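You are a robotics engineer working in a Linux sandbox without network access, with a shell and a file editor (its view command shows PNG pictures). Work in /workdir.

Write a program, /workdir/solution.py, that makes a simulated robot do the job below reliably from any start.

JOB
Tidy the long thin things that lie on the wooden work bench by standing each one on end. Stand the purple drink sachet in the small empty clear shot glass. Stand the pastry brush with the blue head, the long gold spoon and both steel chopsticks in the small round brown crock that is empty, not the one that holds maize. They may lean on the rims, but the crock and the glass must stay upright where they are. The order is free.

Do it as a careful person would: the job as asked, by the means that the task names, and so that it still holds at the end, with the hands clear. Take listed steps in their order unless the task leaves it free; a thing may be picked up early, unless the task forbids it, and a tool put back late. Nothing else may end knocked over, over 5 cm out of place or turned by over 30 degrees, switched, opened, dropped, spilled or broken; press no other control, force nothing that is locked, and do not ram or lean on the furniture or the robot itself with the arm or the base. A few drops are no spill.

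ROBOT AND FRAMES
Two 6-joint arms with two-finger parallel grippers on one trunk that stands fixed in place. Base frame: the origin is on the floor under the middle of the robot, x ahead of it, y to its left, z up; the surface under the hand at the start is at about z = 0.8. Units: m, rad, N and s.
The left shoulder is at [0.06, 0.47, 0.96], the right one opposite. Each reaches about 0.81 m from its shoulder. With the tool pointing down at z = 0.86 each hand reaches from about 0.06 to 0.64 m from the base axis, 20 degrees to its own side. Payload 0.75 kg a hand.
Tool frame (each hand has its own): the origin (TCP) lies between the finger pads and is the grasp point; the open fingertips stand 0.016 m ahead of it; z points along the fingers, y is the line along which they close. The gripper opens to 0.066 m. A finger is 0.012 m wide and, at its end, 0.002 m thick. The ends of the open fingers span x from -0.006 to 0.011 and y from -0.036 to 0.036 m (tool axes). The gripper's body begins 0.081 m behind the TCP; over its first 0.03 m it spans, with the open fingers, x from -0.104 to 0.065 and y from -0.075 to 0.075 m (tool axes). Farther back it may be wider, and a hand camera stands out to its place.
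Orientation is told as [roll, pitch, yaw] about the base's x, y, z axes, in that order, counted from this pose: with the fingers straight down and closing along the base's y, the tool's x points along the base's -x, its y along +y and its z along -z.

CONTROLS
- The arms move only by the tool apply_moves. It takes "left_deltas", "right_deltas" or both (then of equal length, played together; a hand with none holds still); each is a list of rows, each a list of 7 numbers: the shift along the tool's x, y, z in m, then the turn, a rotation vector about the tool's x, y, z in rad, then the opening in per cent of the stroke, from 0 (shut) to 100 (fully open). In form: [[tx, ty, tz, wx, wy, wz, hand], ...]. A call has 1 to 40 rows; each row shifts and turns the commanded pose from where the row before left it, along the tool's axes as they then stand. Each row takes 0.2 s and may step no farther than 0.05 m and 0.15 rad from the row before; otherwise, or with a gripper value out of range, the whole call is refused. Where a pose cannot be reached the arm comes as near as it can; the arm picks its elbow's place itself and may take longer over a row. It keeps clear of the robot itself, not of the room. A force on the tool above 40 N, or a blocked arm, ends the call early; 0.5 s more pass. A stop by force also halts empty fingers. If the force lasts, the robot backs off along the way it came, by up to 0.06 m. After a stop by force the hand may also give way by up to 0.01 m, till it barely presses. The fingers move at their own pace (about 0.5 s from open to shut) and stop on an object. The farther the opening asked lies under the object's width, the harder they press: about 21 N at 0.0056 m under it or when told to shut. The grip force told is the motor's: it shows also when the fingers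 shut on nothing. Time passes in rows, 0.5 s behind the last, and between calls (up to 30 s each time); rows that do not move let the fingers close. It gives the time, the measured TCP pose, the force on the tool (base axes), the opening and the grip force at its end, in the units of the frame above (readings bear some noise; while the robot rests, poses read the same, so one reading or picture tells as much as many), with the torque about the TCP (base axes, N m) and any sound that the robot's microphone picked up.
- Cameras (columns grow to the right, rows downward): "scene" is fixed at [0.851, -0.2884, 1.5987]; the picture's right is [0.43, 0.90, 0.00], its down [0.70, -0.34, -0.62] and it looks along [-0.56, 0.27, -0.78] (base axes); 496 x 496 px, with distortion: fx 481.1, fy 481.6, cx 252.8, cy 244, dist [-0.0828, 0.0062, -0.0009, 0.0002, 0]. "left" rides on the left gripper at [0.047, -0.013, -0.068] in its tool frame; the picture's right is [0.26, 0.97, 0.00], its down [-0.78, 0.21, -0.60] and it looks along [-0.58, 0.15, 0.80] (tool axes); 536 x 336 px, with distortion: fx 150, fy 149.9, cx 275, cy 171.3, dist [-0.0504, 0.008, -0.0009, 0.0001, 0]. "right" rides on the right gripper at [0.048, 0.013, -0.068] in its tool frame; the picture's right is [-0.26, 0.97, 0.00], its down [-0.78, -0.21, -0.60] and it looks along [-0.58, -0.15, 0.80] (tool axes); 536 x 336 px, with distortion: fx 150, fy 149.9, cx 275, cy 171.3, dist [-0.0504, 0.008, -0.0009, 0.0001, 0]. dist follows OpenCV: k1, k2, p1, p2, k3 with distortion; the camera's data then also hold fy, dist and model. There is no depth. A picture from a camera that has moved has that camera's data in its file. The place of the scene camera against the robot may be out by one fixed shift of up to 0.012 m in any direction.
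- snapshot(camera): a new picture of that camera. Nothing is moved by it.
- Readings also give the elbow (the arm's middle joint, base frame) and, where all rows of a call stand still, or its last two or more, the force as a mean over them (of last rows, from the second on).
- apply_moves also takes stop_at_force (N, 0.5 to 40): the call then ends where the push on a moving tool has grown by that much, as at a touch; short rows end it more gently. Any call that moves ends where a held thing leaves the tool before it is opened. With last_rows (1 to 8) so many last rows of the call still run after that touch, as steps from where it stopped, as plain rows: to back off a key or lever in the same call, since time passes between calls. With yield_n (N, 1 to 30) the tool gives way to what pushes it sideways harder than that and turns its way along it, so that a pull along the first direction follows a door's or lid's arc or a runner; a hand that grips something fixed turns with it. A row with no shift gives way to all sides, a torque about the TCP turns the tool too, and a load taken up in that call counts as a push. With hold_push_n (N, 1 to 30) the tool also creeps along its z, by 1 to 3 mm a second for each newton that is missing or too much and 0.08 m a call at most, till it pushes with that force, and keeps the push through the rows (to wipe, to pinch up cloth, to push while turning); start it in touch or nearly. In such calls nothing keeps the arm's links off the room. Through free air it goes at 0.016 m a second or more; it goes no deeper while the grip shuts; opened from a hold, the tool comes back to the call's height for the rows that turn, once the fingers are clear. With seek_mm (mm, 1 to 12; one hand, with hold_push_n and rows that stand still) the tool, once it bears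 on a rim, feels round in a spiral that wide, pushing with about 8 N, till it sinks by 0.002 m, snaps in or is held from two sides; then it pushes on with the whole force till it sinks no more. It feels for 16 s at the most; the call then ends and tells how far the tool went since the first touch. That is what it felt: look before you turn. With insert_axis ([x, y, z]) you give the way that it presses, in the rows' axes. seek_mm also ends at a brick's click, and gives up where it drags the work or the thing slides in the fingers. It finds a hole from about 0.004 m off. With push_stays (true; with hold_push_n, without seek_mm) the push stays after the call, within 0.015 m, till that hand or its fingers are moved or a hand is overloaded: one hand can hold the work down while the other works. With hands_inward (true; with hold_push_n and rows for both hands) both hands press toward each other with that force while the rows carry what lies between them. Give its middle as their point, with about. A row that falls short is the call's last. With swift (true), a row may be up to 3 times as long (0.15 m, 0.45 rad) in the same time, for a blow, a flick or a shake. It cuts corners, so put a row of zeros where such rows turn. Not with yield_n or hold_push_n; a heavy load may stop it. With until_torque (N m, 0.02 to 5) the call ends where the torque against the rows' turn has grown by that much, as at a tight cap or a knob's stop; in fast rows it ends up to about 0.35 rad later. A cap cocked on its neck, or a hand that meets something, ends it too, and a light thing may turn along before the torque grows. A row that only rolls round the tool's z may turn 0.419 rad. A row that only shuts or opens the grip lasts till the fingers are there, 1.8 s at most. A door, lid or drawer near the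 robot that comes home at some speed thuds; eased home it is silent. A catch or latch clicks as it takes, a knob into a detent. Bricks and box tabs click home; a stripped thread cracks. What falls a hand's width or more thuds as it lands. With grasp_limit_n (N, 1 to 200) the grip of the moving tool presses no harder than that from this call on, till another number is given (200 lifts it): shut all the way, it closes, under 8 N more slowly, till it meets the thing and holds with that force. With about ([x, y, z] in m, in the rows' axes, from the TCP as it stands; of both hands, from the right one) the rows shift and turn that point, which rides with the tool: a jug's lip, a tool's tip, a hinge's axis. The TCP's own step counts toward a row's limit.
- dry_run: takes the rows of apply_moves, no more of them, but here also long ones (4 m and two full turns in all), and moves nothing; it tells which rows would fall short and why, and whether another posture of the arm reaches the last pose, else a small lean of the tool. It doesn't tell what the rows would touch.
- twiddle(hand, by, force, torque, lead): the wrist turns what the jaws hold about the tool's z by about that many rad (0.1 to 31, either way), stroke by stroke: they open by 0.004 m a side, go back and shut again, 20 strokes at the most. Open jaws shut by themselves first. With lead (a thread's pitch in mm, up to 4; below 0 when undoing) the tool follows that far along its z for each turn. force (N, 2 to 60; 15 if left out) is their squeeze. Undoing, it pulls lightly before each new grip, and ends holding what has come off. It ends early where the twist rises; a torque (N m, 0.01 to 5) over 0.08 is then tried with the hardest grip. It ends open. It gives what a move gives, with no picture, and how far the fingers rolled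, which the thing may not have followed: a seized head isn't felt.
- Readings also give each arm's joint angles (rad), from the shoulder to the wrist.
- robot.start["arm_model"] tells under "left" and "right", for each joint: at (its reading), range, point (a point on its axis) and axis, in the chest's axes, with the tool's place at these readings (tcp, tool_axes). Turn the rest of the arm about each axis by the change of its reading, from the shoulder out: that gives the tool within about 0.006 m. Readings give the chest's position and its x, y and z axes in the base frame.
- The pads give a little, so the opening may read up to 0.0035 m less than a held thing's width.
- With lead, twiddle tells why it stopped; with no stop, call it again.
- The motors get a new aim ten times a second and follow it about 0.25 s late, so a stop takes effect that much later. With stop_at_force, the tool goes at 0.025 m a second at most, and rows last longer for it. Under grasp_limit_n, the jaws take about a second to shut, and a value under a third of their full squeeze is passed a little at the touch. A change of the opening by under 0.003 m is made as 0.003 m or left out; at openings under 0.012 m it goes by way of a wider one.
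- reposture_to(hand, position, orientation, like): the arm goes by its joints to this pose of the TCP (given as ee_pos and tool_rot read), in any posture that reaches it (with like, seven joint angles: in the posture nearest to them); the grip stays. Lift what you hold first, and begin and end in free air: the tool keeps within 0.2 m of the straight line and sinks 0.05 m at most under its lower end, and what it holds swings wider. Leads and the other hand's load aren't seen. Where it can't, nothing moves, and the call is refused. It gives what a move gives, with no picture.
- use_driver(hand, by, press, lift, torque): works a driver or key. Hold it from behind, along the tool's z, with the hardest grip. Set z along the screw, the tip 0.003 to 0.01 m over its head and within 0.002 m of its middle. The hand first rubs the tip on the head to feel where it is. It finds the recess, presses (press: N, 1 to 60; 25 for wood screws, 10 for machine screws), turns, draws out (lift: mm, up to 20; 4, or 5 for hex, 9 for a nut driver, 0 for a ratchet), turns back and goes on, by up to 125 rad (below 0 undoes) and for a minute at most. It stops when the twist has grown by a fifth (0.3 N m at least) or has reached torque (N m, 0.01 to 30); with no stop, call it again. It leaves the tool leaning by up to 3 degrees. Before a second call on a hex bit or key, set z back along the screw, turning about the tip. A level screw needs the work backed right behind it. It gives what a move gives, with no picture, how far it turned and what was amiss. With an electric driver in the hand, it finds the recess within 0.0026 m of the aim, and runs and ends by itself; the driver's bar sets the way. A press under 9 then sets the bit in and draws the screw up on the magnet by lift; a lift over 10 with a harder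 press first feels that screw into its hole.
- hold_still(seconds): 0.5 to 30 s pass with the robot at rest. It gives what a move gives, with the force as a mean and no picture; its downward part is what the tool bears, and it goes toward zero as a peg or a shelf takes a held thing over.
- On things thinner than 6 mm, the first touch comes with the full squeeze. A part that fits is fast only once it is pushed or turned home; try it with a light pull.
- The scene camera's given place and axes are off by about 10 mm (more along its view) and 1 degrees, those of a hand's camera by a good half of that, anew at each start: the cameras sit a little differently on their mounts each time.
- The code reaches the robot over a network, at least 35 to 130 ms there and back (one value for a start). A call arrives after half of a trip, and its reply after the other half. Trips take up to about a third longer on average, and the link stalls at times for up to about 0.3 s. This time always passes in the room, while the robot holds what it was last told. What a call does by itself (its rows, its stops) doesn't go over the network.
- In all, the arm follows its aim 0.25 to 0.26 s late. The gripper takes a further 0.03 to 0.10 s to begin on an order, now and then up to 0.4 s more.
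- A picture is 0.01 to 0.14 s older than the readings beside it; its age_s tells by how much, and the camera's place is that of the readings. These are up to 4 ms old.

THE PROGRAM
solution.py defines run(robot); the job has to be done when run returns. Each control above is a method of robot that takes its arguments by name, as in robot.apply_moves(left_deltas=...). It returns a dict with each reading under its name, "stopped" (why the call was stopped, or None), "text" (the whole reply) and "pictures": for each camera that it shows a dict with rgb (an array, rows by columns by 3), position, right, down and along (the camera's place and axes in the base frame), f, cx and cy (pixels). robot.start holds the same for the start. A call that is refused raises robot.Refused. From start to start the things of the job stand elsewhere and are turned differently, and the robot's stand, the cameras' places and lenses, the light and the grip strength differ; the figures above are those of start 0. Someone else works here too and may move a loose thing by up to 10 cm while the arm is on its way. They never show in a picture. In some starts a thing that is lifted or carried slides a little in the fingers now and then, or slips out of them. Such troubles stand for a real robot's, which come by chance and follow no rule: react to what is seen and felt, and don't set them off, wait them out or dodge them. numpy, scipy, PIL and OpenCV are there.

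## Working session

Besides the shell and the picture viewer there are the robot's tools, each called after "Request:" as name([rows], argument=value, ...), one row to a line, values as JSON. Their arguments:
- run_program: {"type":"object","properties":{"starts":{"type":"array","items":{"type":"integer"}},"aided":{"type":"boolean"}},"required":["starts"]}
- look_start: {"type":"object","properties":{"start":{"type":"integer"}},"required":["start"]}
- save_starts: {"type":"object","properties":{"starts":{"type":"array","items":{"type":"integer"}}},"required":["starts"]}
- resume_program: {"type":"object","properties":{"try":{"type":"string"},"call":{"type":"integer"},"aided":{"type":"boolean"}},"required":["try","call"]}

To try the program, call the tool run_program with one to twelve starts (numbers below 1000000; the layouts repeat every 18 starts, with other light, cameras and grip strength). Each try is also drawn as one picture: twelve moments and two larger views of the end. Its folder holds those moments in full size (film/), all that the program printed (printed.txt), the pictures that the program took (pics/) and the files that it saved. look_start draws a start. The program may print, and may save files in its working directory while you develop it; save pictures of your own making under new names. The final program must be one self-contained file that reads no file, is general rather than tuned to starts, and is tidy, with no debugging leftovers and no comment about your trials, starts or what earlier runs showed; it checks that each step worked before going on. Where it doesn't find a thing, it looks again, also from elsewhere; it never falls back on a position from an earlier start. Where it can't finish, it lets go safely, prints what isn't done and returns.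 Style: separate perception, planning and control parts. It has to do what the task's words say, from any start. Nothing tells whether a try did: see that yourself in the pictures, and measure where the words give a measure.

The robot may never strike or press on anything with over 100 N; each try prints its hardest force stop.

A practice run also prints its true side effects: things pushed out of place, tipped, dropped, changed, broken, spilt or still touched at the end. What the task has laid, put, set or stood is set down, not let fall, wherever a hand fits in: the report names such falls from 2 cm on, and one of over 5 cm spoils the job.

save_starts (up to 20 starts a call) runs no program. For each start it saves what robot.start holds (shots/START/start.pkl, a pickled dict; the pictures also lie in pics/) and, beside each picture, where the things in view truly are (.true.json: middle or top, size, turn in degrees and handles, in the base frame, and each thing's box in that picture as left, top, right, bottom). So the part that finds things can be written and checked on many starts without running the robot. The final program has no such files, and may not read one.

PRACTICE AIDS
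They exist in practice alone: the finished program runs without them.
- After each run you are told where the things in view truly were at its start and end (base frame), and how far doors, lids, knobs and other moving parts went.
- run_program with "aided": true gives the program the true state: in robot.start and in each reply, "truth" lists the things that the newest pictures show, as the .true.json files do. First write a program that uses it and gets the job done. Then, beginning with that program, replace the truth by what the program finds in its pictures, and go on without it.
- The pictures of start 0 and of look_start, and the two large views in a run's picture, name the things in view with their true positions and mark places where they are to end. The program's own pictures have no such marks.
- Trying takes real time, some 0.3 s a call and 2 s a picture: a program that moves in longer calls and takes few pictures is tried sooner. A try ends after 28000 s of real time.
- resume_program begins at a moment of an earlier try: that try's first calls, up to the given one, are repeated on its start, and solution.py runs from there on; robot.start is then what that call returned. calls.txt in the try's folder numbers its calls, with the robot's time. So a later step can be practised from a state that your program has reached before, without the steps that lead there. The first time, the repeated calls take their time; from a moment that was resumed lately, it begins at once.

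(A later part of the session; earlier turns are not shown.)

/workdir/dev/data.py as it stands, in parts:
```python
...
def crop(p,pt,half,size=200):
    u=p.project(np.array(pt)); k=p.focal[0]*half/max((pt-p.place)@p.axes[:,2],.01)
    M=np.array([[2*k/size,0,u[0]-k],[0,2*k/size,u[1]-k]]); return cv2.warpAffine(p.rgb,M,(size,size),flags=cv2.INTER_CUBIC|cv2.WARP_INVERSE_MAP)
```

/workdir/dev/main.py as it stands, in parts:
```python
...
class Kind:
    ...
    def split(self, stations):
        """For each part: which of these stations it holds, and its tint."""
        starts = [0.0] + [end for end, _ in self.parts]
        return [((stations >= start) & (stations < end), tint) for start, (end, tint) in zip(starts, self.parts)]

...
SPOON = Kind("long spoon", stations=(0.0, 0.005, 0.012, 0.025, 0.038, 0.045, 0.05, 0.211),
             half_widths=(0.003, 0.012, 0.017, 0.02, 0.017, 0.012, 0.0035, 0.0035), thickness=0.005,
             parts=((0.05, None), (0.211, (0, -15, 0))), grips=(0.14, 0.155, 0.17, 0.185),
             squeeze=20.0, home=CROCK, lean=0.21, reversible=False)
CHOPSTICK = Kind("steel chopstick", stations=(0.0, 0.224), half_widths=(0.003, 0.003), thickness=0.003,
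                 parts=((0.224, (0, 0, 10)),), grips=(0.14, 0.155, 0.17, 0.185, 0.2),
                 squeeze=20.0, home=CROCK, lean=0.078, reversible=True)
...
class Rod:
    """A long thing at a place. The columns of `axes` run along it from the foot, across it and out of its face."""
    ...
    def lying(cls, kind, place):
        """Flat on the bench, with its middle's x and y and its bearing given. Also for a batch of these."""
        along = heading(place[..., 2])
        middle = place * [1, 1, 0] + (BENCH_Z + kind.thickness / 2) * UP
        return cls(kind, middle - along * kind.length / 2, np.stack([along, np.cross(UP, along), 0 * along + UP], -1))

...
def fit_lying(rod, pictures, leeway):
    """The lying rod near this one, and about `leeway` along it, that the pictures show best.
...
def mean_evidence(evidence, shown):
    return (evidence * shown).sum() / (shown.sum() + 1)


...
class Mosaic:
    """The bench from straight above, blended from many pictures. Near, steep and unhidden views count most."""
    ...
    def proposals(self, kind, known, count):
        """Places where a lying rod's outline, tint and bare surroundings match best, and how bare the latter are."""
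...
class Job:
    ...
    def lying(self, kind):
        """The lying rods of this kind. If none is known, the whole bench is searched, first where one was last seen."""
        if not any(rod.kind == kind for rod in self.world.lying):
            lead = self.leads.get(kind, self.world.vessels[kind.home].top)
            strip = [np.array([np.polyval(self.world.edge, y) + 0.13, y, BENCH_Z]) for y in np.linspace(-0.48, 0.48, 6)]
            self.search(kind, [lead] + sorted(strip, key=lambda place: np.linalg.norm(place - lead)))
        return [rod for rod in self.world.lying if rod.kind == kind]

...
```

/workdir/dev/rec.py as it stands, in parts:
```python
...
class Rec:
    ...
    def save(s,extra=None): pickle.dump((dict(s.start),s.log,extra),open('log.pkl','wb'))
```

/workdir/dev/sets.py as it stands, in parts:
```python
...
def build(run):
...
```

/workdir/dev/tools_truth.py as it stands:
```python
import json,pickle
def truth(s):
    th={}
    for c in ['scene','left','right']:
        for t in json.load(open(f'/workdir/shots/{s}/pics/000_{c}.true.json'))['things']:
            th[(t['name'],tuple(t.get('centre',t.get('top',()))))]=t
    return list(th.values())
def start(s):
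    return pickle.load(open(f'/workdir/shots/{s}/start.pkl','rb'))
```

```bash
cd /workdir; cat src/p7_job.py
```

```text
class Picking:
    """One hand takes one lying rod."""

    UNMOVED = 0.3

    def __init__(self, rig, grasp, found_twice):
        self.rig, self.planner, self.grasp, self.kind = rig, rig.planner, grasp, grasp.rod.kind
        self.arm, self.found_twice = rig.arms[grasp.hand], found_twice

    def hover(self):
        """Takes the open hand over the rod."""
        arm, (tcp, tool) = self.arm, self.grasp.pose
        self.rig.rest(self.rig.other(arm))
        arm.opening = STROKE
        self.rig.travel(arm, arm.model.solve(tcp + self.planner.HOVER * UP, tool))

    def aim(self):
        """Makes sure that the rod still lies under the hand, and corrects the grasp by what the hand's camera shows.

        One view may miss it in glare, so a rod that was found twice in the same place is felt for all the same.
        """
        rod, evidence, shown = fit_lying(self.grasp.rod, [self.arm.look()], 0.0)
        if mean_evidence(evidence, shown) >= self.UNMOVED:
            self.grasp = replace(self.grasp, rod=rod)
        elif not self.found_twice:
            raise Setback("it is no longer seen where it lay")

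    def touch_down(self):
        """Lowers the hand over the rod's place on the bench till it no longer follows its command.

        A hand that leans sideways keeps its light push, for it has to sink as the fingers close.
        """
        arm, (tcp, tool) = self.arm, self.grasp.pose
        last = tcp + 0.012 * UP
        arm.settle(last, tool, 0.06, 0.002)
        for height in (0.001, -0.002, -0.004, -0.006):
            arm.glide(tcp + height * UP, tool, 0.03, start=last, free=False)
            last = tcp + height * UP
            if height < 0 and arm.pose[0][2] - last[2] > 0.0018:
                break
        if not self.grasp.roll:
            arm.ease()

    def rise(self, height=Planner.HOVER):
        tcp, tool = self.arm.pose
        self.arm.glide(tcp + height * UP, tool, 0.05)

    def gripping(self):
        """Whether the fingers stand about as far apart as the rod is wide."""
        return max(0.002, self.grasp.width - 0.007) < self.arm.gap < self.grasp.span + 0.004

    def still_holds(self):
        """Whether the rod is still there when the fingers have had the time to close."""
        with suppress(Setback):
            self.arm.grip(0.0)
        return self.gripping()

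    def pick(self):
        arm = self.arm
        arm.opening = self.grasp.opening
        try:
            self.touch_down()
            arm.grip(0.0, grasp_limit_n=self.kind.squeeze)
            if arm.gap > self.grasp.width + 0.002:
                arm.grip(0.0)
            if not self.gripping():
                raise Setback(f"the fingers closed to {arm.gap:.4f} m, which is not its width")
        except Setback:
            self.leave()
            raise
        arm.held = self.grasp.held

    def leave(self):
        """Leaves the rod lying on the bench."""
        self.arm.held = None
        self.arm.grip(self.grasp.opening)
        self.rise()

    def shift(self, pull):
        """Takes the rod, carries it by this pull just over the bench, and lays it down."""
        self.hover()
        self.aim()
        self.pick()
        self.grasp = replace(self.grasp, rod=self.grasp.rod.shifted(pull))
        try:
            self.rise(0.008)
            self.touch_down()
        finally:
            self.leave()


class Handling(Picking):
    """One try at standing one rod in its vessel. One hand works, and the other one's camera watches."""

    SEEN = 0.25

    def __init__(self, rig, grasp, found_twice, stand):
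        super().__init__(rig, grasp, found_twice)
        self.stand, self.watcher = stand, rig.other(self.arm)
        self.vessel = rig.world.vessels[self.kind.home]
        self.drop = self.planner.drop(self.kind.home) * UP
        self.background = None

    def post_watcher(self, taken):
        """Takes the watcher to a place, not one of those taken, from which it sees the rod go in and lean over."""
        arm, stand = self.arm, self.stand
        postures = np.vstack([arm.posture, self.planner.stops(arm.hand, self.grasp.held, stand.foot, stand.axes)])
        middles, radii = self.planner.balls(arm.hand, postures, 0.04)
        line = stand.at(np.linspace(0.0, self.kind.length, 10)) + self.drop
        busy = np.vstack([*middles, line]), np.r_[np.tile(radii, len(postures)), np.zeros(len(line))]
        leaning = self.vessel.top + 0.06 * UP + 2.2 * self.kind.home.inner[-1] * unit(stand.axes[:, 0] * [1, 1, 0])
        sights = np.vstack([self.vessel.top, line[:6:2], leaning])
        self.rig.post(self.watcher, sights, stand.axes[:, 1], 0.19, busy, taken)

    def take(self, posts_taken):
        """Grips the rod, and has the watcher take its picture of the vessel without it."""
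        self.hover()
        self.post_watcher(posts_taken)
        self.aim()
        self.pick()
        self.background = self.watcher.look()

    def watch(self):
        """How the watcher sees the rod sit in the fingers, or None if it doesn't see it, and the watcher's picture."""
        picture = self.watcher.look()
        held, evidence = fit_held(self.grasp.held, self.arm.pose, self.vessel, (self.background, picture))
        return held if evidence >= self.SEEN else None, picture

    def carry(self):
        """Brings the rod over its vessel, and corrects for how it has moved in the fingers, till it hangs right."""
        arm = self.arm
        for tolerance in (0.003, 0.004, 0.006, 0.008):
            tcp, tool = tool_for(arm.held, self.stand.foot, self.stand.axes)
            goal = arm.model.solve(tcp + self.drop, tool)
            if np.abs(goal - arm.posture).max() > 0.25:
                self.rig.travel(arm, goal)
            arm.settle(tcp + self.drop, tool, 0.05, 0.002, arm.held.foot)
            if not self.gripping():
                raise Setback("it slipped out of the fingers")
            held, picture = self.watch()
            if held is None:
                raise Setback("the other hand's camera doesn't see it over its vessel")
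            if np.linalg.norm(held.foot - arm.held.foot) < tolerance:
                if has_moved(self.vessel, picture):
                    raise Setback(f"the {self.vessel.kind.name} is no longer in its place")
                return
            arm.held = held
            placement = self.planner.placement(arm.hand, held, arm.posture, self.planner.options(self.kind, self.stand),
                                               self.rig.balls(self.watcher))
            if placement is None:
                raise Setback("it can't be stood as it now sits in the fingers")
            self.stand = placement.rod
        raise Setback("it keeps moving in the fingers")

    def lower(self):
        """Lowers the rod to the vessel's floor. If it doesn't go in, it is raised again."""
        arm = self.arm
        tcp, tool = tool_for(arm.held, self.stand.foot, self.stand.axes)
        try:
            for height in (0.6 * self.drop, 0.012 * UP):
                if not arm.settle(tcp + height, tool, 0.05, 0.002, arm.held.foot):
                    self.rig.world.standing.append(self.stand)
                    raise Setback("something is in its way down")
            arm.glide(tcp, tool, 0.03, start=tcp + 0.012 * UP, free=False)
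            arm.ease()
            held, _ = self.watch()
            if held and self.vessel.room(held.placed(*arm.pose).at_height(self.vessel.top[2] - 1e-6)) < -0.004:
                arm.held = held
                raise Setback("it missed the vessel's mouth")
        except Setback:
            if self.still_holds():
                arm.glide(tcp + self.drop, tool, 0.05)
            raise

    def let_go(self):
        """Opens the fingers and draws them off, if there is room."""
        arm = self.arm
        arm.held = None
        arm.grip(self.grasp.width + self.planner.RELEASE_GAP)
        tcp, tool = arm.pose
        goal = tcp + self.planner.retreat(tool)
        postures = arm.model.solve(np.array([tcp, goal]), tool)
        if np.isfinite(postures).all():
            here, there = self.planner.clearance(arm.hand, postures, arm.opening, self.rig.balls(self.watcher))
            if there > min(here - 0.005, 0.0):
                arm.glide(goal, tool, 0.05)

    def put_back(self):
        """Lays the rod down where it was taken from. If it doesn't get there, it tries again from higher up."""
        arm, (tcp, tool) = self.arm, self.grasp.pose
        for _ in range(3):
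            with suppress(Setback):
                self.rig.rest(self.watcher)
            with suppress(Setback):
                self.rig.travel(arm, arm.model.solve(tcp + self.planner.HOVER * UP, tool))
                self.touch_down()
                return self.leave()
            if arm.held is None or not self.still_holds():
                break
            with suppress(Setback):
                self.rise()
        else:
            self.sink()
        self.let_go()

    def sink(self):
        """Lowers the hand till the rod, or the hand, meets whatever lies below."""
        tcp, tool = self.arm.pose
        middles, radii = self.rig.balls(self.arm)
        lowest = min(self.arm.held.placed(tcp, tool).cloud()[:, 2].min(), (middles[:, 2] - radii).min())
        with suppress(Setback):
            self.arm.glide(tcp - (lowest - BENCH_Z - 0.01) * UP, tool, 0.025, free=False, stop_at_force=12.0)

    def standing(self):
        """The rod as the watcher sees it stand in the vessel, or None."""
        rod, evidence = fit_standing(self.stand, self.vessel, (self.background, self.watcher.look()))
        return rod if evidence >= self.SEEN else None


class Job:
    """Finds the things and has them stood in their vessels one by one. After a setback it looks again and retries."""

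    SURE, FOUND, HINT = 0.45, 0.33, 0.2

    def __init__(self, robot):
        self.rig = Rig(robot)
        self.world = self.rig.world
        self.todo, self.unconfirmed = list(JOB), []
        self.leads, self.posts = {}, {kind: [] for kind in JOB}
        self.mosaic, self.ever_found = None, []

    def take_stock(self):
        """Looks over the whole bench, calibrates, and finds the vessels, the rods and the clutter."""
        world, pictures = self.world, self.rig.survey()
        if not self.rig.calibrate(pictures):
            pictures += self.rig.survey()
            if not self.rig.calibrate(pictures):
                raise Setback("the hands' pictures don't agree with each other")
        self.mosaic = Mosaic(pictures)
        world.edge = self.mosaic.edge
        self.map_clutter()
        for kind in (CROCK, GLASS):
            self.find_vessel(kind, pictures, (world.edge[1] + 0.02, -REACH[1]), REACH)
        for kind in JOB:
            rod, evidence = self.mosaic.find_lying(kind, world.things)
            if evidence >= self.FOUND:
                world.lying.append(rod)
            elif rod:
                self.leads[kind] = rod.middle
        self.map_clutter()

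    def map_clutter(self):
        self.ever_found += [thing for thing in self.world.things if thing not in self.ever_found]
        self.world.clutter = self.mosaic.clutter(self.ever_found)

    def around(self, place, taken=()):
        """Pictures of the bench around a place."""
        x = np.clip(place[0], np.polyval(self.world.edge, place[1]) + 0.08, 0.56)
        middle = np.array([x, np.clip(place[1], -0.52, 0.52), BENCH_Z])
        return self.rig.inspect(middle + 0.11 * heading(np.arange(6) * np.pi / 3), 3, taken)

    def find_vessel(self, kind, pictures, low, high):
        """Finds an empty vessel between these corners. Till one clearly leads, it looks at the best ones again."""
        for again in (0, 1, 0, None):
            found = empty_vessels(kind, pictures, low, high)
            scores = [score for _, score in found] + [0.0, 0.0]
            if scores[0] > (0.12 if again is None else max(0.17, 1.5 * scores[1])):
                self.world.vessels[kind] = found[0][0]
                return
            if again is not None and again < len(found):
                pictures = pictures + self.around(found[again][0].top, pictures)
        self.world.vessels.pop(kind, None)

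    def recheck_vessel(self, kind):
        """Finds a vessel anew, in case that it was moved with all that stands in it."""
        old = self.world.vessels[kind]
        self.find_vessel(kind, self.around(old.top), old.centre - 0.13, old.centre + 0.13)
        shift = self.world.vessels.get(kind, old).top - old.top
        for rod in self.world.standing:
            rod.foot = rod.foot + shift * (rod.kind.home == kind)

    def search(self, kind, places):
        """Looks for a lying rod that isn't known yet, around one place after another.

        What it half sees it looks at from new places, and takes for true only if it is still there.
        """
        places, pictures, hints = list(places), [], []
        while places:
            pictures += self.around(places.pop(0), pictures)
            rod, evidence = Mosaic(pictures, self.world.edge).find_lying(kind, self.world.things)
            again = rod and any(np.linalg.norm(rod.middle - hint) < 0.03 for hint in hints)
            if evidence >= (self.FOUND if again else self.SURE):
                self.world.lying.append(rod)
                self.map_clutter()
                return True
            if evidence >= (self.HINT if len(hints) < 2 else self.FOUND) and len(hints) < 5:
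                hints.append(rod.middle)
                places.insert(0, rod.middle)
        return False

    def lying(self, kind):
        """The lying rods of this kind. If none is known, the whole bench is searched, first where one was last seen."""
        if not any(rod.kind == kind for rod in self.world.lying):
            lead = self.leads.get(kind, self.world.vessels[kind.home].top)
            strip = [np.array([np.polyval(self.world.edge, y) + 0.13, y, BENCH_Z]) for y in np.linspace(-0.48, 0.48, 6)]
            self.search(kind, [lead] + sorted(strip, key=lambda place: np.linalg.norm(place - lead)))
        return [rod for rod in self.world.lying if rod.kind == kind]

    def take_up(self, rods):
        """Grips the best placed of these rods. From then on it no longer counts as lying where it was found."""
        plan = self.rig.planner.pick_and_place(rods)
        rod = min(rods, key=lambda rod: np.linalg.norm(rod.middle - plan[0].rod.middle)) if plan else rods[0]
        self.world.lying.remove(rod)
        found_twice = np.linalg.norm(self.leads.get(rod.kind, np.inf) - rod.middle) < 0.015
        self.leads[rod.kind] = rod.middle
        if plan is None:
            self.bring_out(rod, found_twice)
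            raise Setback("it was hemmed in, and had to be laid elsewhere first")
        handling = Handling(self.rig, plan[0], found_twice, plan[1].rod)
        handling.take(self.posts[rod.kind])
        return handling

    def bring_out(self, rod, found_twice):
        """Moves a rod to where a hand can take it and stand it."""
        plan = self.rig.planner.shift(rod)
        if plan is None:
            raise Setback("no way was found to take it and stand it")
        pinch, pull = plan
        Picking(self.rig, pinch, found_twice).shift(pull)
        self.leads[rod.kind] = rod.middle + pull

    def stand_up(self, handling):
        """Stands the gripped rod in its vessel. If that fails, the rod is laid back, or sought where it slipped."""
        kind, arm = handling.kind, handling.arm
        try:
            handling.rise()
            handling.carry()
            handling.lower()
        except Setback:
            if handling.still_holds():
                self.posts[kind].append(handling.background.place)
                handling.put_back()
                self.recheck_vessel(kind.home)
                raise
            lost = arm.held.placed(*arm.pose)
            self.leads[kind] = lost.middle
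            handling.let_go()
            over_vessel = handling.vessel.polar(lost.foot)[0] < kind.home.outer[-1] and lost.axes[2, 0] > 0.7
            standing = handling.standing() if over_vessel else None
            if standing is None:
                raise
        else:
            handling.let_go()
            standing = handling.standing()
        self.world.standing.append(standing or handling.stand)
        if standing is None:
            if self.search(kind, [handling.vessel.top]):
                self.world.standing.pop()
                self.recheck_vessel(kind.home)
                raise Setback("it fell out of its vessel")
            self.unconfirmed.append(kind)
        elif standing.distance(handling.stand.at(kind.length)) > 0.02:
            self.world.standing.append(handling.stand)

    def check_bench(self):
        """Looks around the vessels for rods that have fallen out, and puts these on the list again."""
        for vessel in list(self.world.vessels.values()):
            mosaic = Mosaic(self.around(vessel.top), self.world.edge)
            for kind in dict.fromkeys(kind for kind in JOB if kind.home == vessel.kind and kind not in self.todo):
                rod, evidence = mosaic.find_lying(kind, self.world.things)
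                if evidence >= self.FOUND - 0.05 and self.search(kind, [rod.middle]):
                    self.todo.append(kind)

    def work(self):
        """Goes through the list in up to three rounds, each with a few tries for a thing and a look at the result."""
        for _ in range(3):
            setbacks = Counter()
            while due := [kind for kind in self.todo if kind.home in self.world.vessels and setbacks[kind] < 4]:
                kind = due[0]
                try:
                    rods = self.lying(kind)
                    if not rods:
                        setbacks[kind] += 4
                        raise Setback("it was not found on the bench")
                    self.stand_up(self.take_up(rods))
                    self.todo.remove(kind)
                except Setback as setback:
                    print(f"Setback with the {kind.name}: {setback}.")
                    setbacks[kind] += 1
            self.check_bench()
            if not self.todo:
                break

    def finish(self):
        """Takes the hands clear and tells what isn't done."""
        for arm in self.rig.arms.values():
            try:
                self.rig.rest(arm)
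            except Setback as setback:
                print(f"The {arm.hand} arm is not at rest: {setback}.")
        for kind in self.todo:
            print(f"Not done: a {kind.name} doesn't stand in the {kind.home.name}.")
        for kind in self.unconfirmed:
            print(f"Not confirmed: a {kind.name} was let go in the {kind.home.name}, but wasn't seen there afterwards.")
        if not self.todo and not self.unconfirmed:
            print("Done: each thing was seen to stand in its vessel.")


def run(robot):
    job = Job(robot)
    try:
        job.take_stock()
        job.work()
    except Setback as setback:
        print(f"Can't go on: {setback}.")
    job.finish()
```

```bash
cd /workdir/dev; export OMP_NUM_THREADS=1; ls /tmp/sets | wc -l; time python sets.py 024
```

```text
29
[('024_start402', 52), ('024_start403', 52), ('024_start404', 53), ('024_start405', 61), ('024_start406', 146), ('024_start407', 59), ('024_start408', 129), ('024_start409', 51), ('024_start410', 56), ('024_start419', 58)]
real	1m1.137s
user	1m44.622s
sys	0m10.531s
```

```bash
cd /workdir; ls runs/024_start406 runs/024_start406/film; cat runs/024_start406/printed.txt; wc -l runs/024_start406/calls.txt; grep -n "snapshot" runs/024_start406/calls.txt | sed -n 20,70p | cut -c1-100; ls runs/024_start406/pics | grep png | tr '\n' ' '
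```

```text
runs/024_start406:
calls.txt
film
film.png
pics
printed.txt
solution.py

runs/024_start406/film:
00_0s.png
01_29s.png
02_56s.png
03_125s.png
04_161s.png
05_214s.png
06_276s.png
07_347s.png
08_435s.png
09_619s.png
10_764s.png
11_914s.png
Setback with the steel chopstick: it missed the vessel's mouth.
Setback with the steel chopstick: it was not found on the bench.
Setback with the steel chopstick: it was not found on the bench.
Setback with the steel chopstick: it was not found on the bench.
Not done: a steel chopstick doesn't stand in the crock.
385 runs/024_start406/calls.txt
44:44 77.5 s snapshot
48:48 123.9 s snapshot
55:55 132.0 s snapshot
58:58 141.9 s snapshot
63:63 147.2 s snapshot
66:66 151.1 s snapshot
70:70 165.6 s snapshot
77:77 173.1 s snapshot
81:81 185.0 s snapshot
86:86 191.6 s snapshot
89:89 195.8 s snapshot
93:93 214.2 s snapshot
99:99 220.7 s snapshot
103:103 232.3 s snapshot
110:110 240.3 s snapshot
113:113 244.2 s snapshot
117:117 258.9 s snapshot
125:125 267.4 s snapshot
129:129 277.2 s snapshot
134:134 283.4 s snapshot
137:137 287.1 s snapshot
141:141 302.1 s snapshot
147:147 308.9 s snapshot
152:152 324.3 s snapshot
158:158 331.4 s snapshot
169:169 358.1 s snapshot
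171:171 361.5 s snapshot
173:173 364.5 s snapshot
175:175 368.1 s snapshot
177:177 371.2 s snapshot
179:179 373.3 s snapshot
181:181 380.8 s snapshot
183:183 383.6 s snapshot
185:185 387.8 s snapshot
187:187 396.9 s snapshot
189:189 403.4 s snapshot
191:191 406.5 s snapshot
193:193 412.8 s snapshot
196:196 422.9 s snapshot
198:198 425.3 s snapshot
200:200 432.8 s snapshot
202:202 435.1 s snapshot
204:204 442.4 s snapshot
206:206 451.8 s snapshot
208:208 455.1 s snapshot
210:210 456.8 s snapshot
214:214 471.4 s snapshot
216:216 473.8 s snapshot
218:218 476.9 s snapshot
220:220 482.5 s snapshot
222:222 486.6 s snapshot
000_left.png 000_right.png 000_scene.png 006_right.png 008_right.png 011_right.png 013_right.png 016_right.png 018_right.png 021_right.png 023_right.png 026_right.png 028_right.png 033_left.png 035_left.png 038_left.png 040_left.png 043_left.png 045_left.png 048_left.png 050_left.png 053_left.png 055_left.png 061_right.png 070_left.png 074_left.png 079_left.png 083_left.png 088_right.png 096_left.png 101_left.png 106_left.png 110_left.png 115_left.png 121_right.png 126_right.png 133_right.png 137_right.png 142_right.png 150_left.png 155_left.png 160_left.png 163_left.png 168_left.png 175_right.png 180_right.png 187_right.png 199_left.png 201_left.png 203_left.png 206_left.png 208_left.png 210_left.png 212_left.png 214_left.png 217_left.png 219_left.png 221_left.png 223_left.png 226_left.png 229_left.png 231_left.png 233_left.png 236_left.png 238_left.png 240_left.png 242_left.png 244_left.png 249_right.png 251_right.png 253_right.png 255_right.png 257_right.png 259_right.png 262_right.png 264_right.png 266_right.png 269_left.png 271_left.png 274_left.png 277_right.png 279_right.png 281_right.png 285_left.png 287_left.png 289_left.png 291_left.png 293_left.png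 295_left.png 297_left.png 299_left.png 302_left.png 304_left.png 306_left.png 308_left.png 310_left.png 313_left.png 315_left.png 317_left.png 319_left.png 321_left.png 325_right.png 327_right.png 329_right.png 331_right.png 333_right.png 335_right.png 337_right.png 339_right.png 342_right.png 345_left.png 347_left.png 349_left.png 352_right.png 354_right.png 357_right.png 360_left.png 362_left.png 364_left.png 366_left.png 368_left.png 370_left.png 372_left.png 374_left.png 377_left.png 379_left.png 381_left.png 383_left.png 385_left.png 387_left.png 389_left.png 392_left.png 394_left.png 396_left.png 399_right.png 401_right.png 403_right.png 405_right.png 407_right.png 409_right.png 412_right.png 414_right.png 416_right.png 419_left.png 421_left.png 423_left.png 427_right.png 429_right.png 431_right.png 
```

```bash
cd /workdir; sed -n 136,172p runs/024_start406/calls.txt | cut -c1-160; python - <<'E'
from PIL import Image
d='runs/024_start406/pics/'
fs=['163_left','168_left','175_right','180_right','187_right','199_left']
ims=[Image.open(d+f+'.png').convert('RGB').resize((804,504),Image.BICUBIC) for f in fs]
o=Image.new('RGB',(1608,1512))
for i,m in enumerate(ims): o.paste(m,((i%2)*804,(i//2)*504))
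o.save('/tmp/a.png')
E
```

```text
136 287.1 s apply_moves
137 287.1 s snapshot
138 292.7 s apply_moves
139 296.8 s apply_moves
140 302.0 s apply_moves
141 302.1 s snapshot
142 303.5 s apply_moves
143 304.7 s apply_moves
144 305.6 s apply_moves
145 306.4 s apply_moves
146 308.9 s apply_moves
147 308.9 s snapshot
148 310.7 s apply_moves
149 319.7 s apply_moves
150 323.3 s apply_moves
151 324.3 s apply_moves
152 324.3 s snapshot
153 326.3 s apply_moves
154 327.2 s apply_moves
155 329.2 s apply_moves
156 330.6 s apply_moves
157 331.4 s apply_moves
158 331.4 s snapshot
159 332.7 s apply_moves
160 335.9 s apply_moves
161 337.0 s apply_moves
162 342.2 s apply_moves
163 347.1 s apply_moves
164 348.3 s apply_moves
165 349.7 s apply_moves
166 350.4 s reposture_to
167 354.2 s apply_moves
168 358.0 s apply_moves
169 358.1 s snapshot
170 361.4 s apply_moves
171 361.5 s snapshot
172 364.4 s apply_moves
```

View /tmp/a.png

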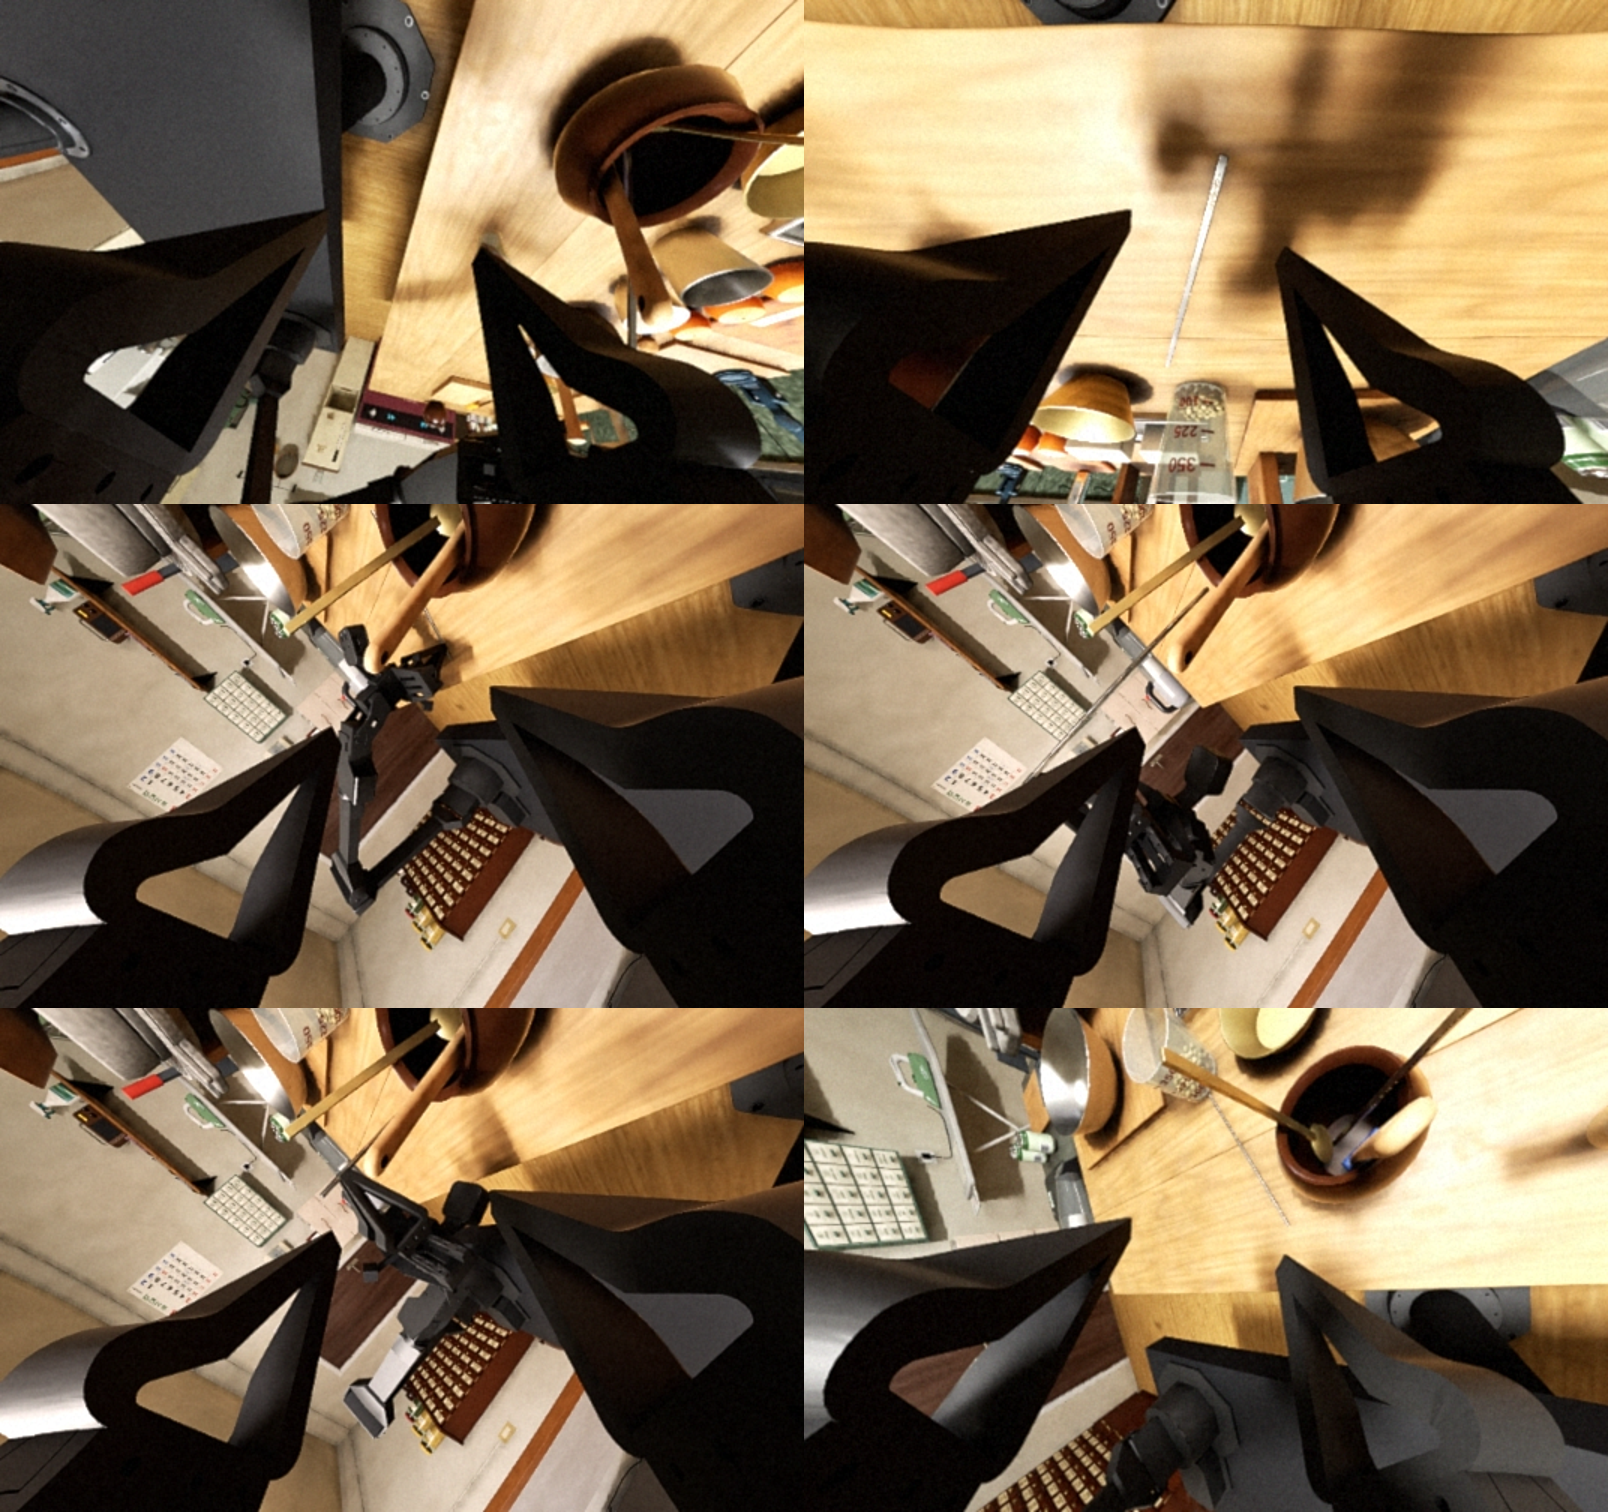

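```bash
cd /workdir; python - <<'E'
from PIL import Image
import numpy as np
d='runs/024_start406/pics/'
fs=['175_right','180_right','187_right']
ims=[Image.fromarray((255*(np.array(Image.open(d+f+'.png').convert('RGB').crop((130,0,370,200)))/255)**.6).astype('uint8')).resize((840,700),Image.BICUBIC) for f in fs]
ims.append(Image.open('runs/024_start406/film/07_347s.png').convert('RGB').resize((840,700)))
o=Image.new('RGB',(1680,1400))
for i,m in enumerate(ims): o.paste(m,((i%2)*840,(i//2)*700))
o.save('/tmp/a.png')
E
```

```text
(no output)
```

View /tmp/a.png

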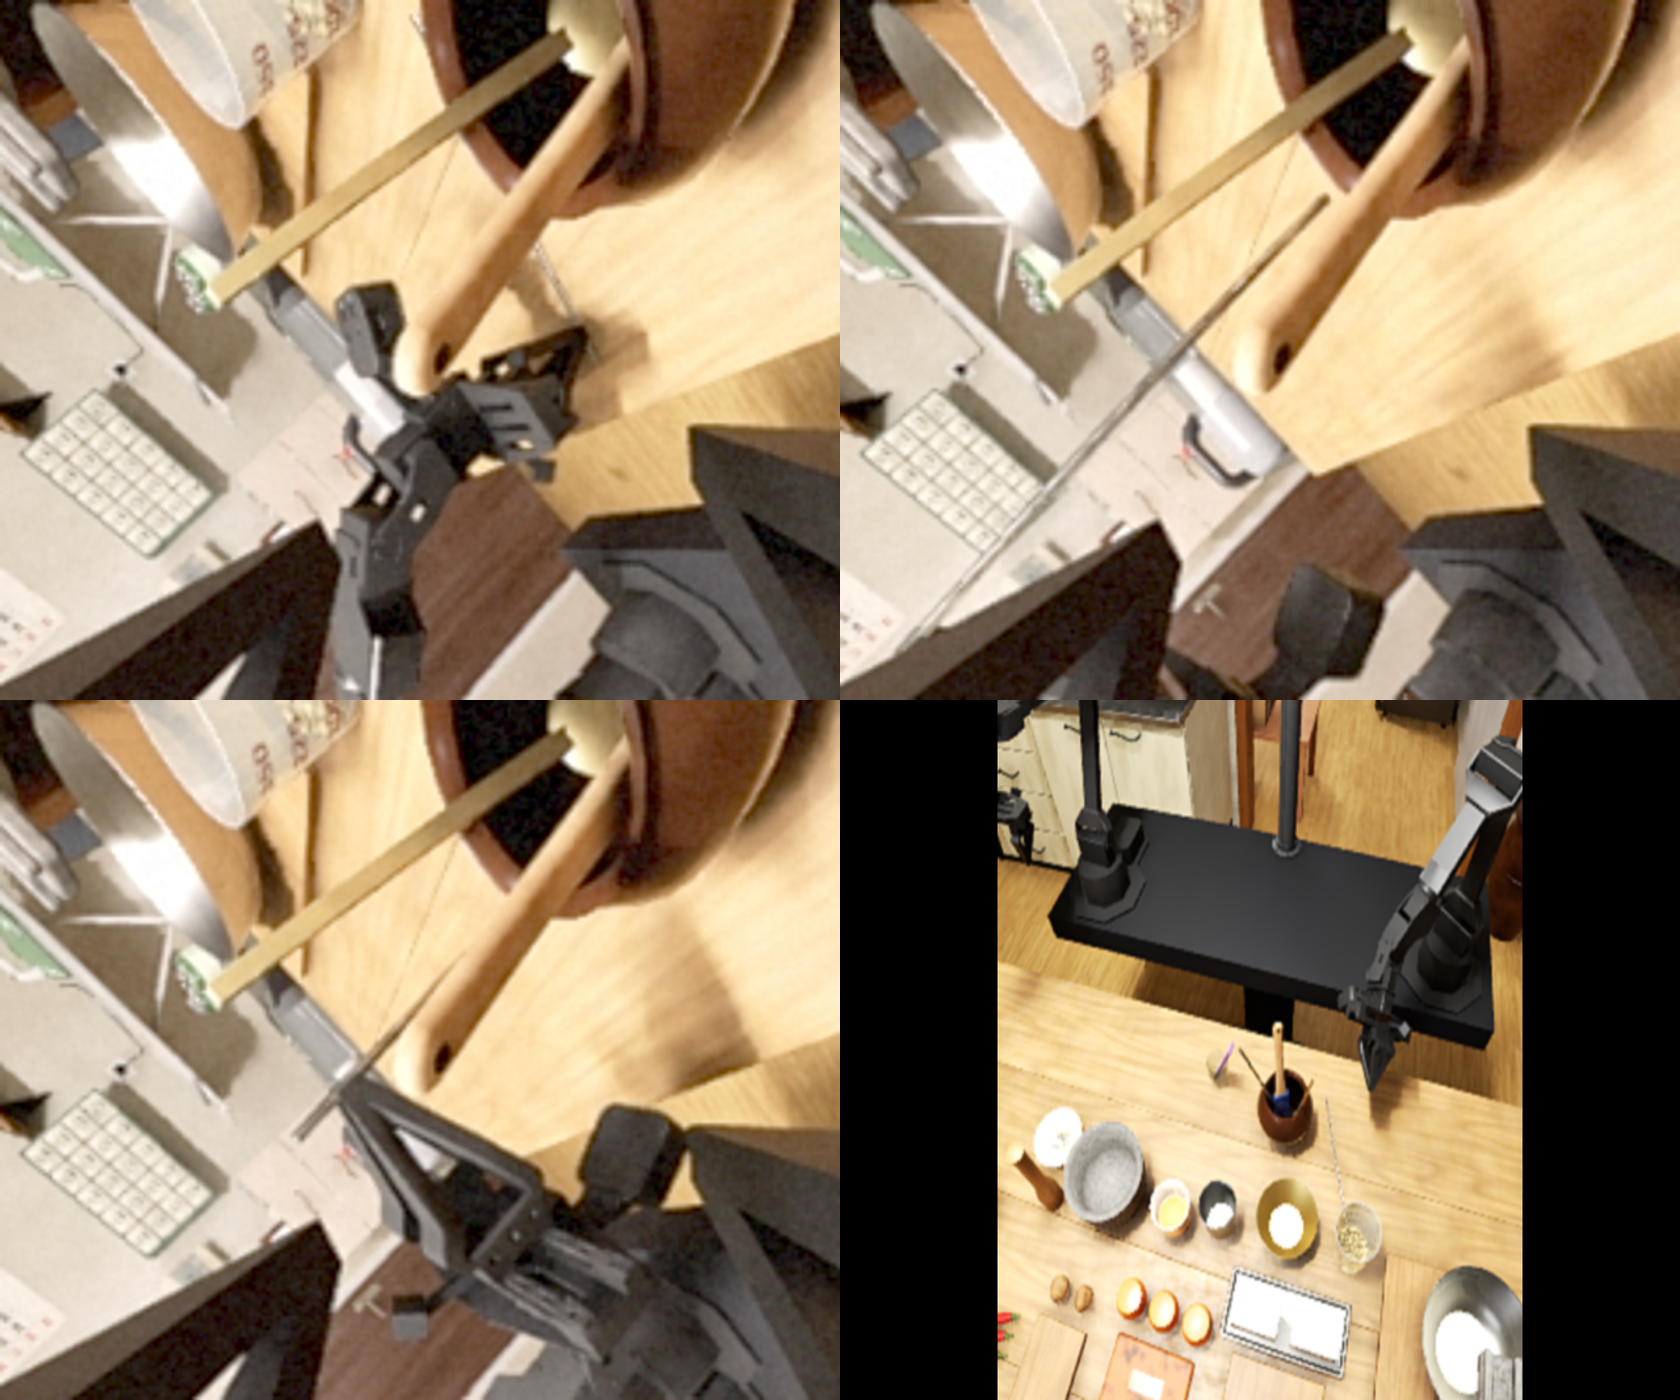

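```bash
cd /workdir/dev; export OMP_NUM_THREADS=1; cat > t_nf.py <<'E'
import sys
from sets import *
run,kind,place,call0={'406':('024_start406',CHOPSTICK,(0.496,0.268,np.radians(-159)),204),'408':('024_start408',SPOON,(0.306,0.138,np.radians(31+180)),0)}[sys.argv[1]]
P=build(run)
print([(p.call,p.hand[0]) for p in P[20:60]])
call0=int(sys.argv[2]); n=int(sys.argv[3])
edge=Mosaic(P[:20]).edge; print('edge',edge)
pics=[p for p in P if p.call>=call0][:n]
m=Mosaic(pics,edge)
true=Rod.lying(kind,np.array(place))
rod,ev,sh=fit_lying(true,pics,0.012); print('fit at truth',rod.place,[round(mean_evidence(ev[p],sh[p]),2) for p,_ in kind.split(kind.marks)]); print(ev.round(1))
for pr,ar in m.proposals(kind,[],8):
    rod,ev,sh=fit_lying(pr,pics,0.012)
    print(pr.place,round(ar,2),rod.place,[round(mean_evidence(ev[p],sh[p]),2) for p,_ in kind.split(kind.marks)])
img=np.clip(128+200*m.tones,0,255).astype(np.uint8)
b=np.repeat((255*m.bare).astype(np.uint8)[...,None],3,2)
j=int((place[1]+.72)/.002)
Image.fromarray(np.hstack([img[:,j-130:j+130],b[:,j-130:j+130]])).resize((1560,900),Image.NEAREST).save('/tmp/m%s.png'%sys.argv[1])
E
python t_nf.py 406 204 6; python t_nf.py 408 130 6 | head -1; cat ../runs/024_start408/printed.txt
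```

```text
[(61, 'r'), (70, 'l'), (74, 'l'), (79, 'l'), (83, 'l'), (88, 'r'), (96, 'l'), (101, 'l'), (106, 'l'), (110, 'l'), (115, 'l'), (121, 'r'), (126, 'r'), (133, 'r'), (137, 'r'), (142, 'r'), (150, 'l'), (155, 'l'), (160, 'l'), (163, 'l'), (168, 'l'), (175, 'r'), (180, 'r'), (187, 'r'), (199, 'l'), (201, 'l'), (203, 'l'), (206, 'l'), (208, 'l'), (210, 'l'), (212, 'l'), (214, 'l'), (217, 'l'), (219, 'l'), (221, 'l'), (223, 'l'), (226, 'l'), (229, 'l'), (231, 'l'), (233, 'l')]
edge [-0.002  0.304]
fit at truth [ 0.509  0.27  -2.791] [np.float64(0.27)]
[0.1 0.2 0.1 0.4 0.5 0.6 0.5 0.4 0.5 0.5 0.5 0.4 0.3 0.4 0.5 0.2 0.2 0.2 0.3 0.1 0.2 0.3 0.2 0.1 0.2 0.2 0.5 0.2 0.2 0.2 0.2 0.2 0.2 0.2 0.2 0.4 0.3 0.3 0.3 0.2 0.3 0.2
 0.1 0.1 0.2 0.3 0.3 0.1 0.2 0.2 0.4 0.3 0.3 0.3 0.2 0.2]
[0.494 0.266 0.349] 0.83 [0.509 0.27  0.352] [np.float64(0.27)]
[0.584 0.126 1.876] 0.77 [0.614 0.045 1.831] [np.float64(0.04)]
[0.314 0.456 1.571] 0.95 [0.308 0.51  1.545] [np.float64(0.13)]
[0.316 0.52  1.527] 0.94 [0.308 0.513 1.542] [np.float64(0.13)]
[ 0.392 -0.228  1.484] 0.99 [ 0.394 -0.191  1.526] [np.float64(0.06)]
[0.314 0.418 1.571] 0.95 [0.306 0.466 1.538] [np.float64(0.12)]
[ 0.502 -0.018  2.4  ] 0.7 [ 0.55  -0.065  2.42 ] [np.float64(0.04)]
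[0.548 0.096 1.658] 0.69 [0.546 0.048 1.693] [np.float64(0.08)]
[(61, 'r'), (70, 'l'), (74, 'l'), (79, 'l'), (83, 'l'), (88, 'r'), (96, 'l'), (101, 'l'), (106, 'l'), (110, 'l'), (115, 'l'), (125, 'r'), (137, 'l'), (139, 'l'), (141, 'l'), (144, 'l'), (146, 'l'), (148, 'l'), (151, 'l'), (153, 'l'), (155, 'l'), (158, 'l'), (160, 'l'), (162, 'l'), (166, 'r'), (168, 'r'), (170, 'r'), (172, 'r'), (175, 'r'), (177, 'r'), (179, 'r'), (181, 'r'), (183, 'r'), (188, 'l'), (195, 'r'), (202, 'r'), (208, 'r'), (211, 'r'), (216, 'r'), (223, 'l')]
Setback with the long spoon: a move was stopped (stopped in row 31 (left hand): the held thing left the tool; the commanded pose is now the measured one).
Setback with the long spoon: it was not found on the bench.
Setback with the long spoon: it was not found on the bench.
Setback with the long spoon: it was not found on the bench.
Not done: a long spoon doesn't stand in the crock.
```

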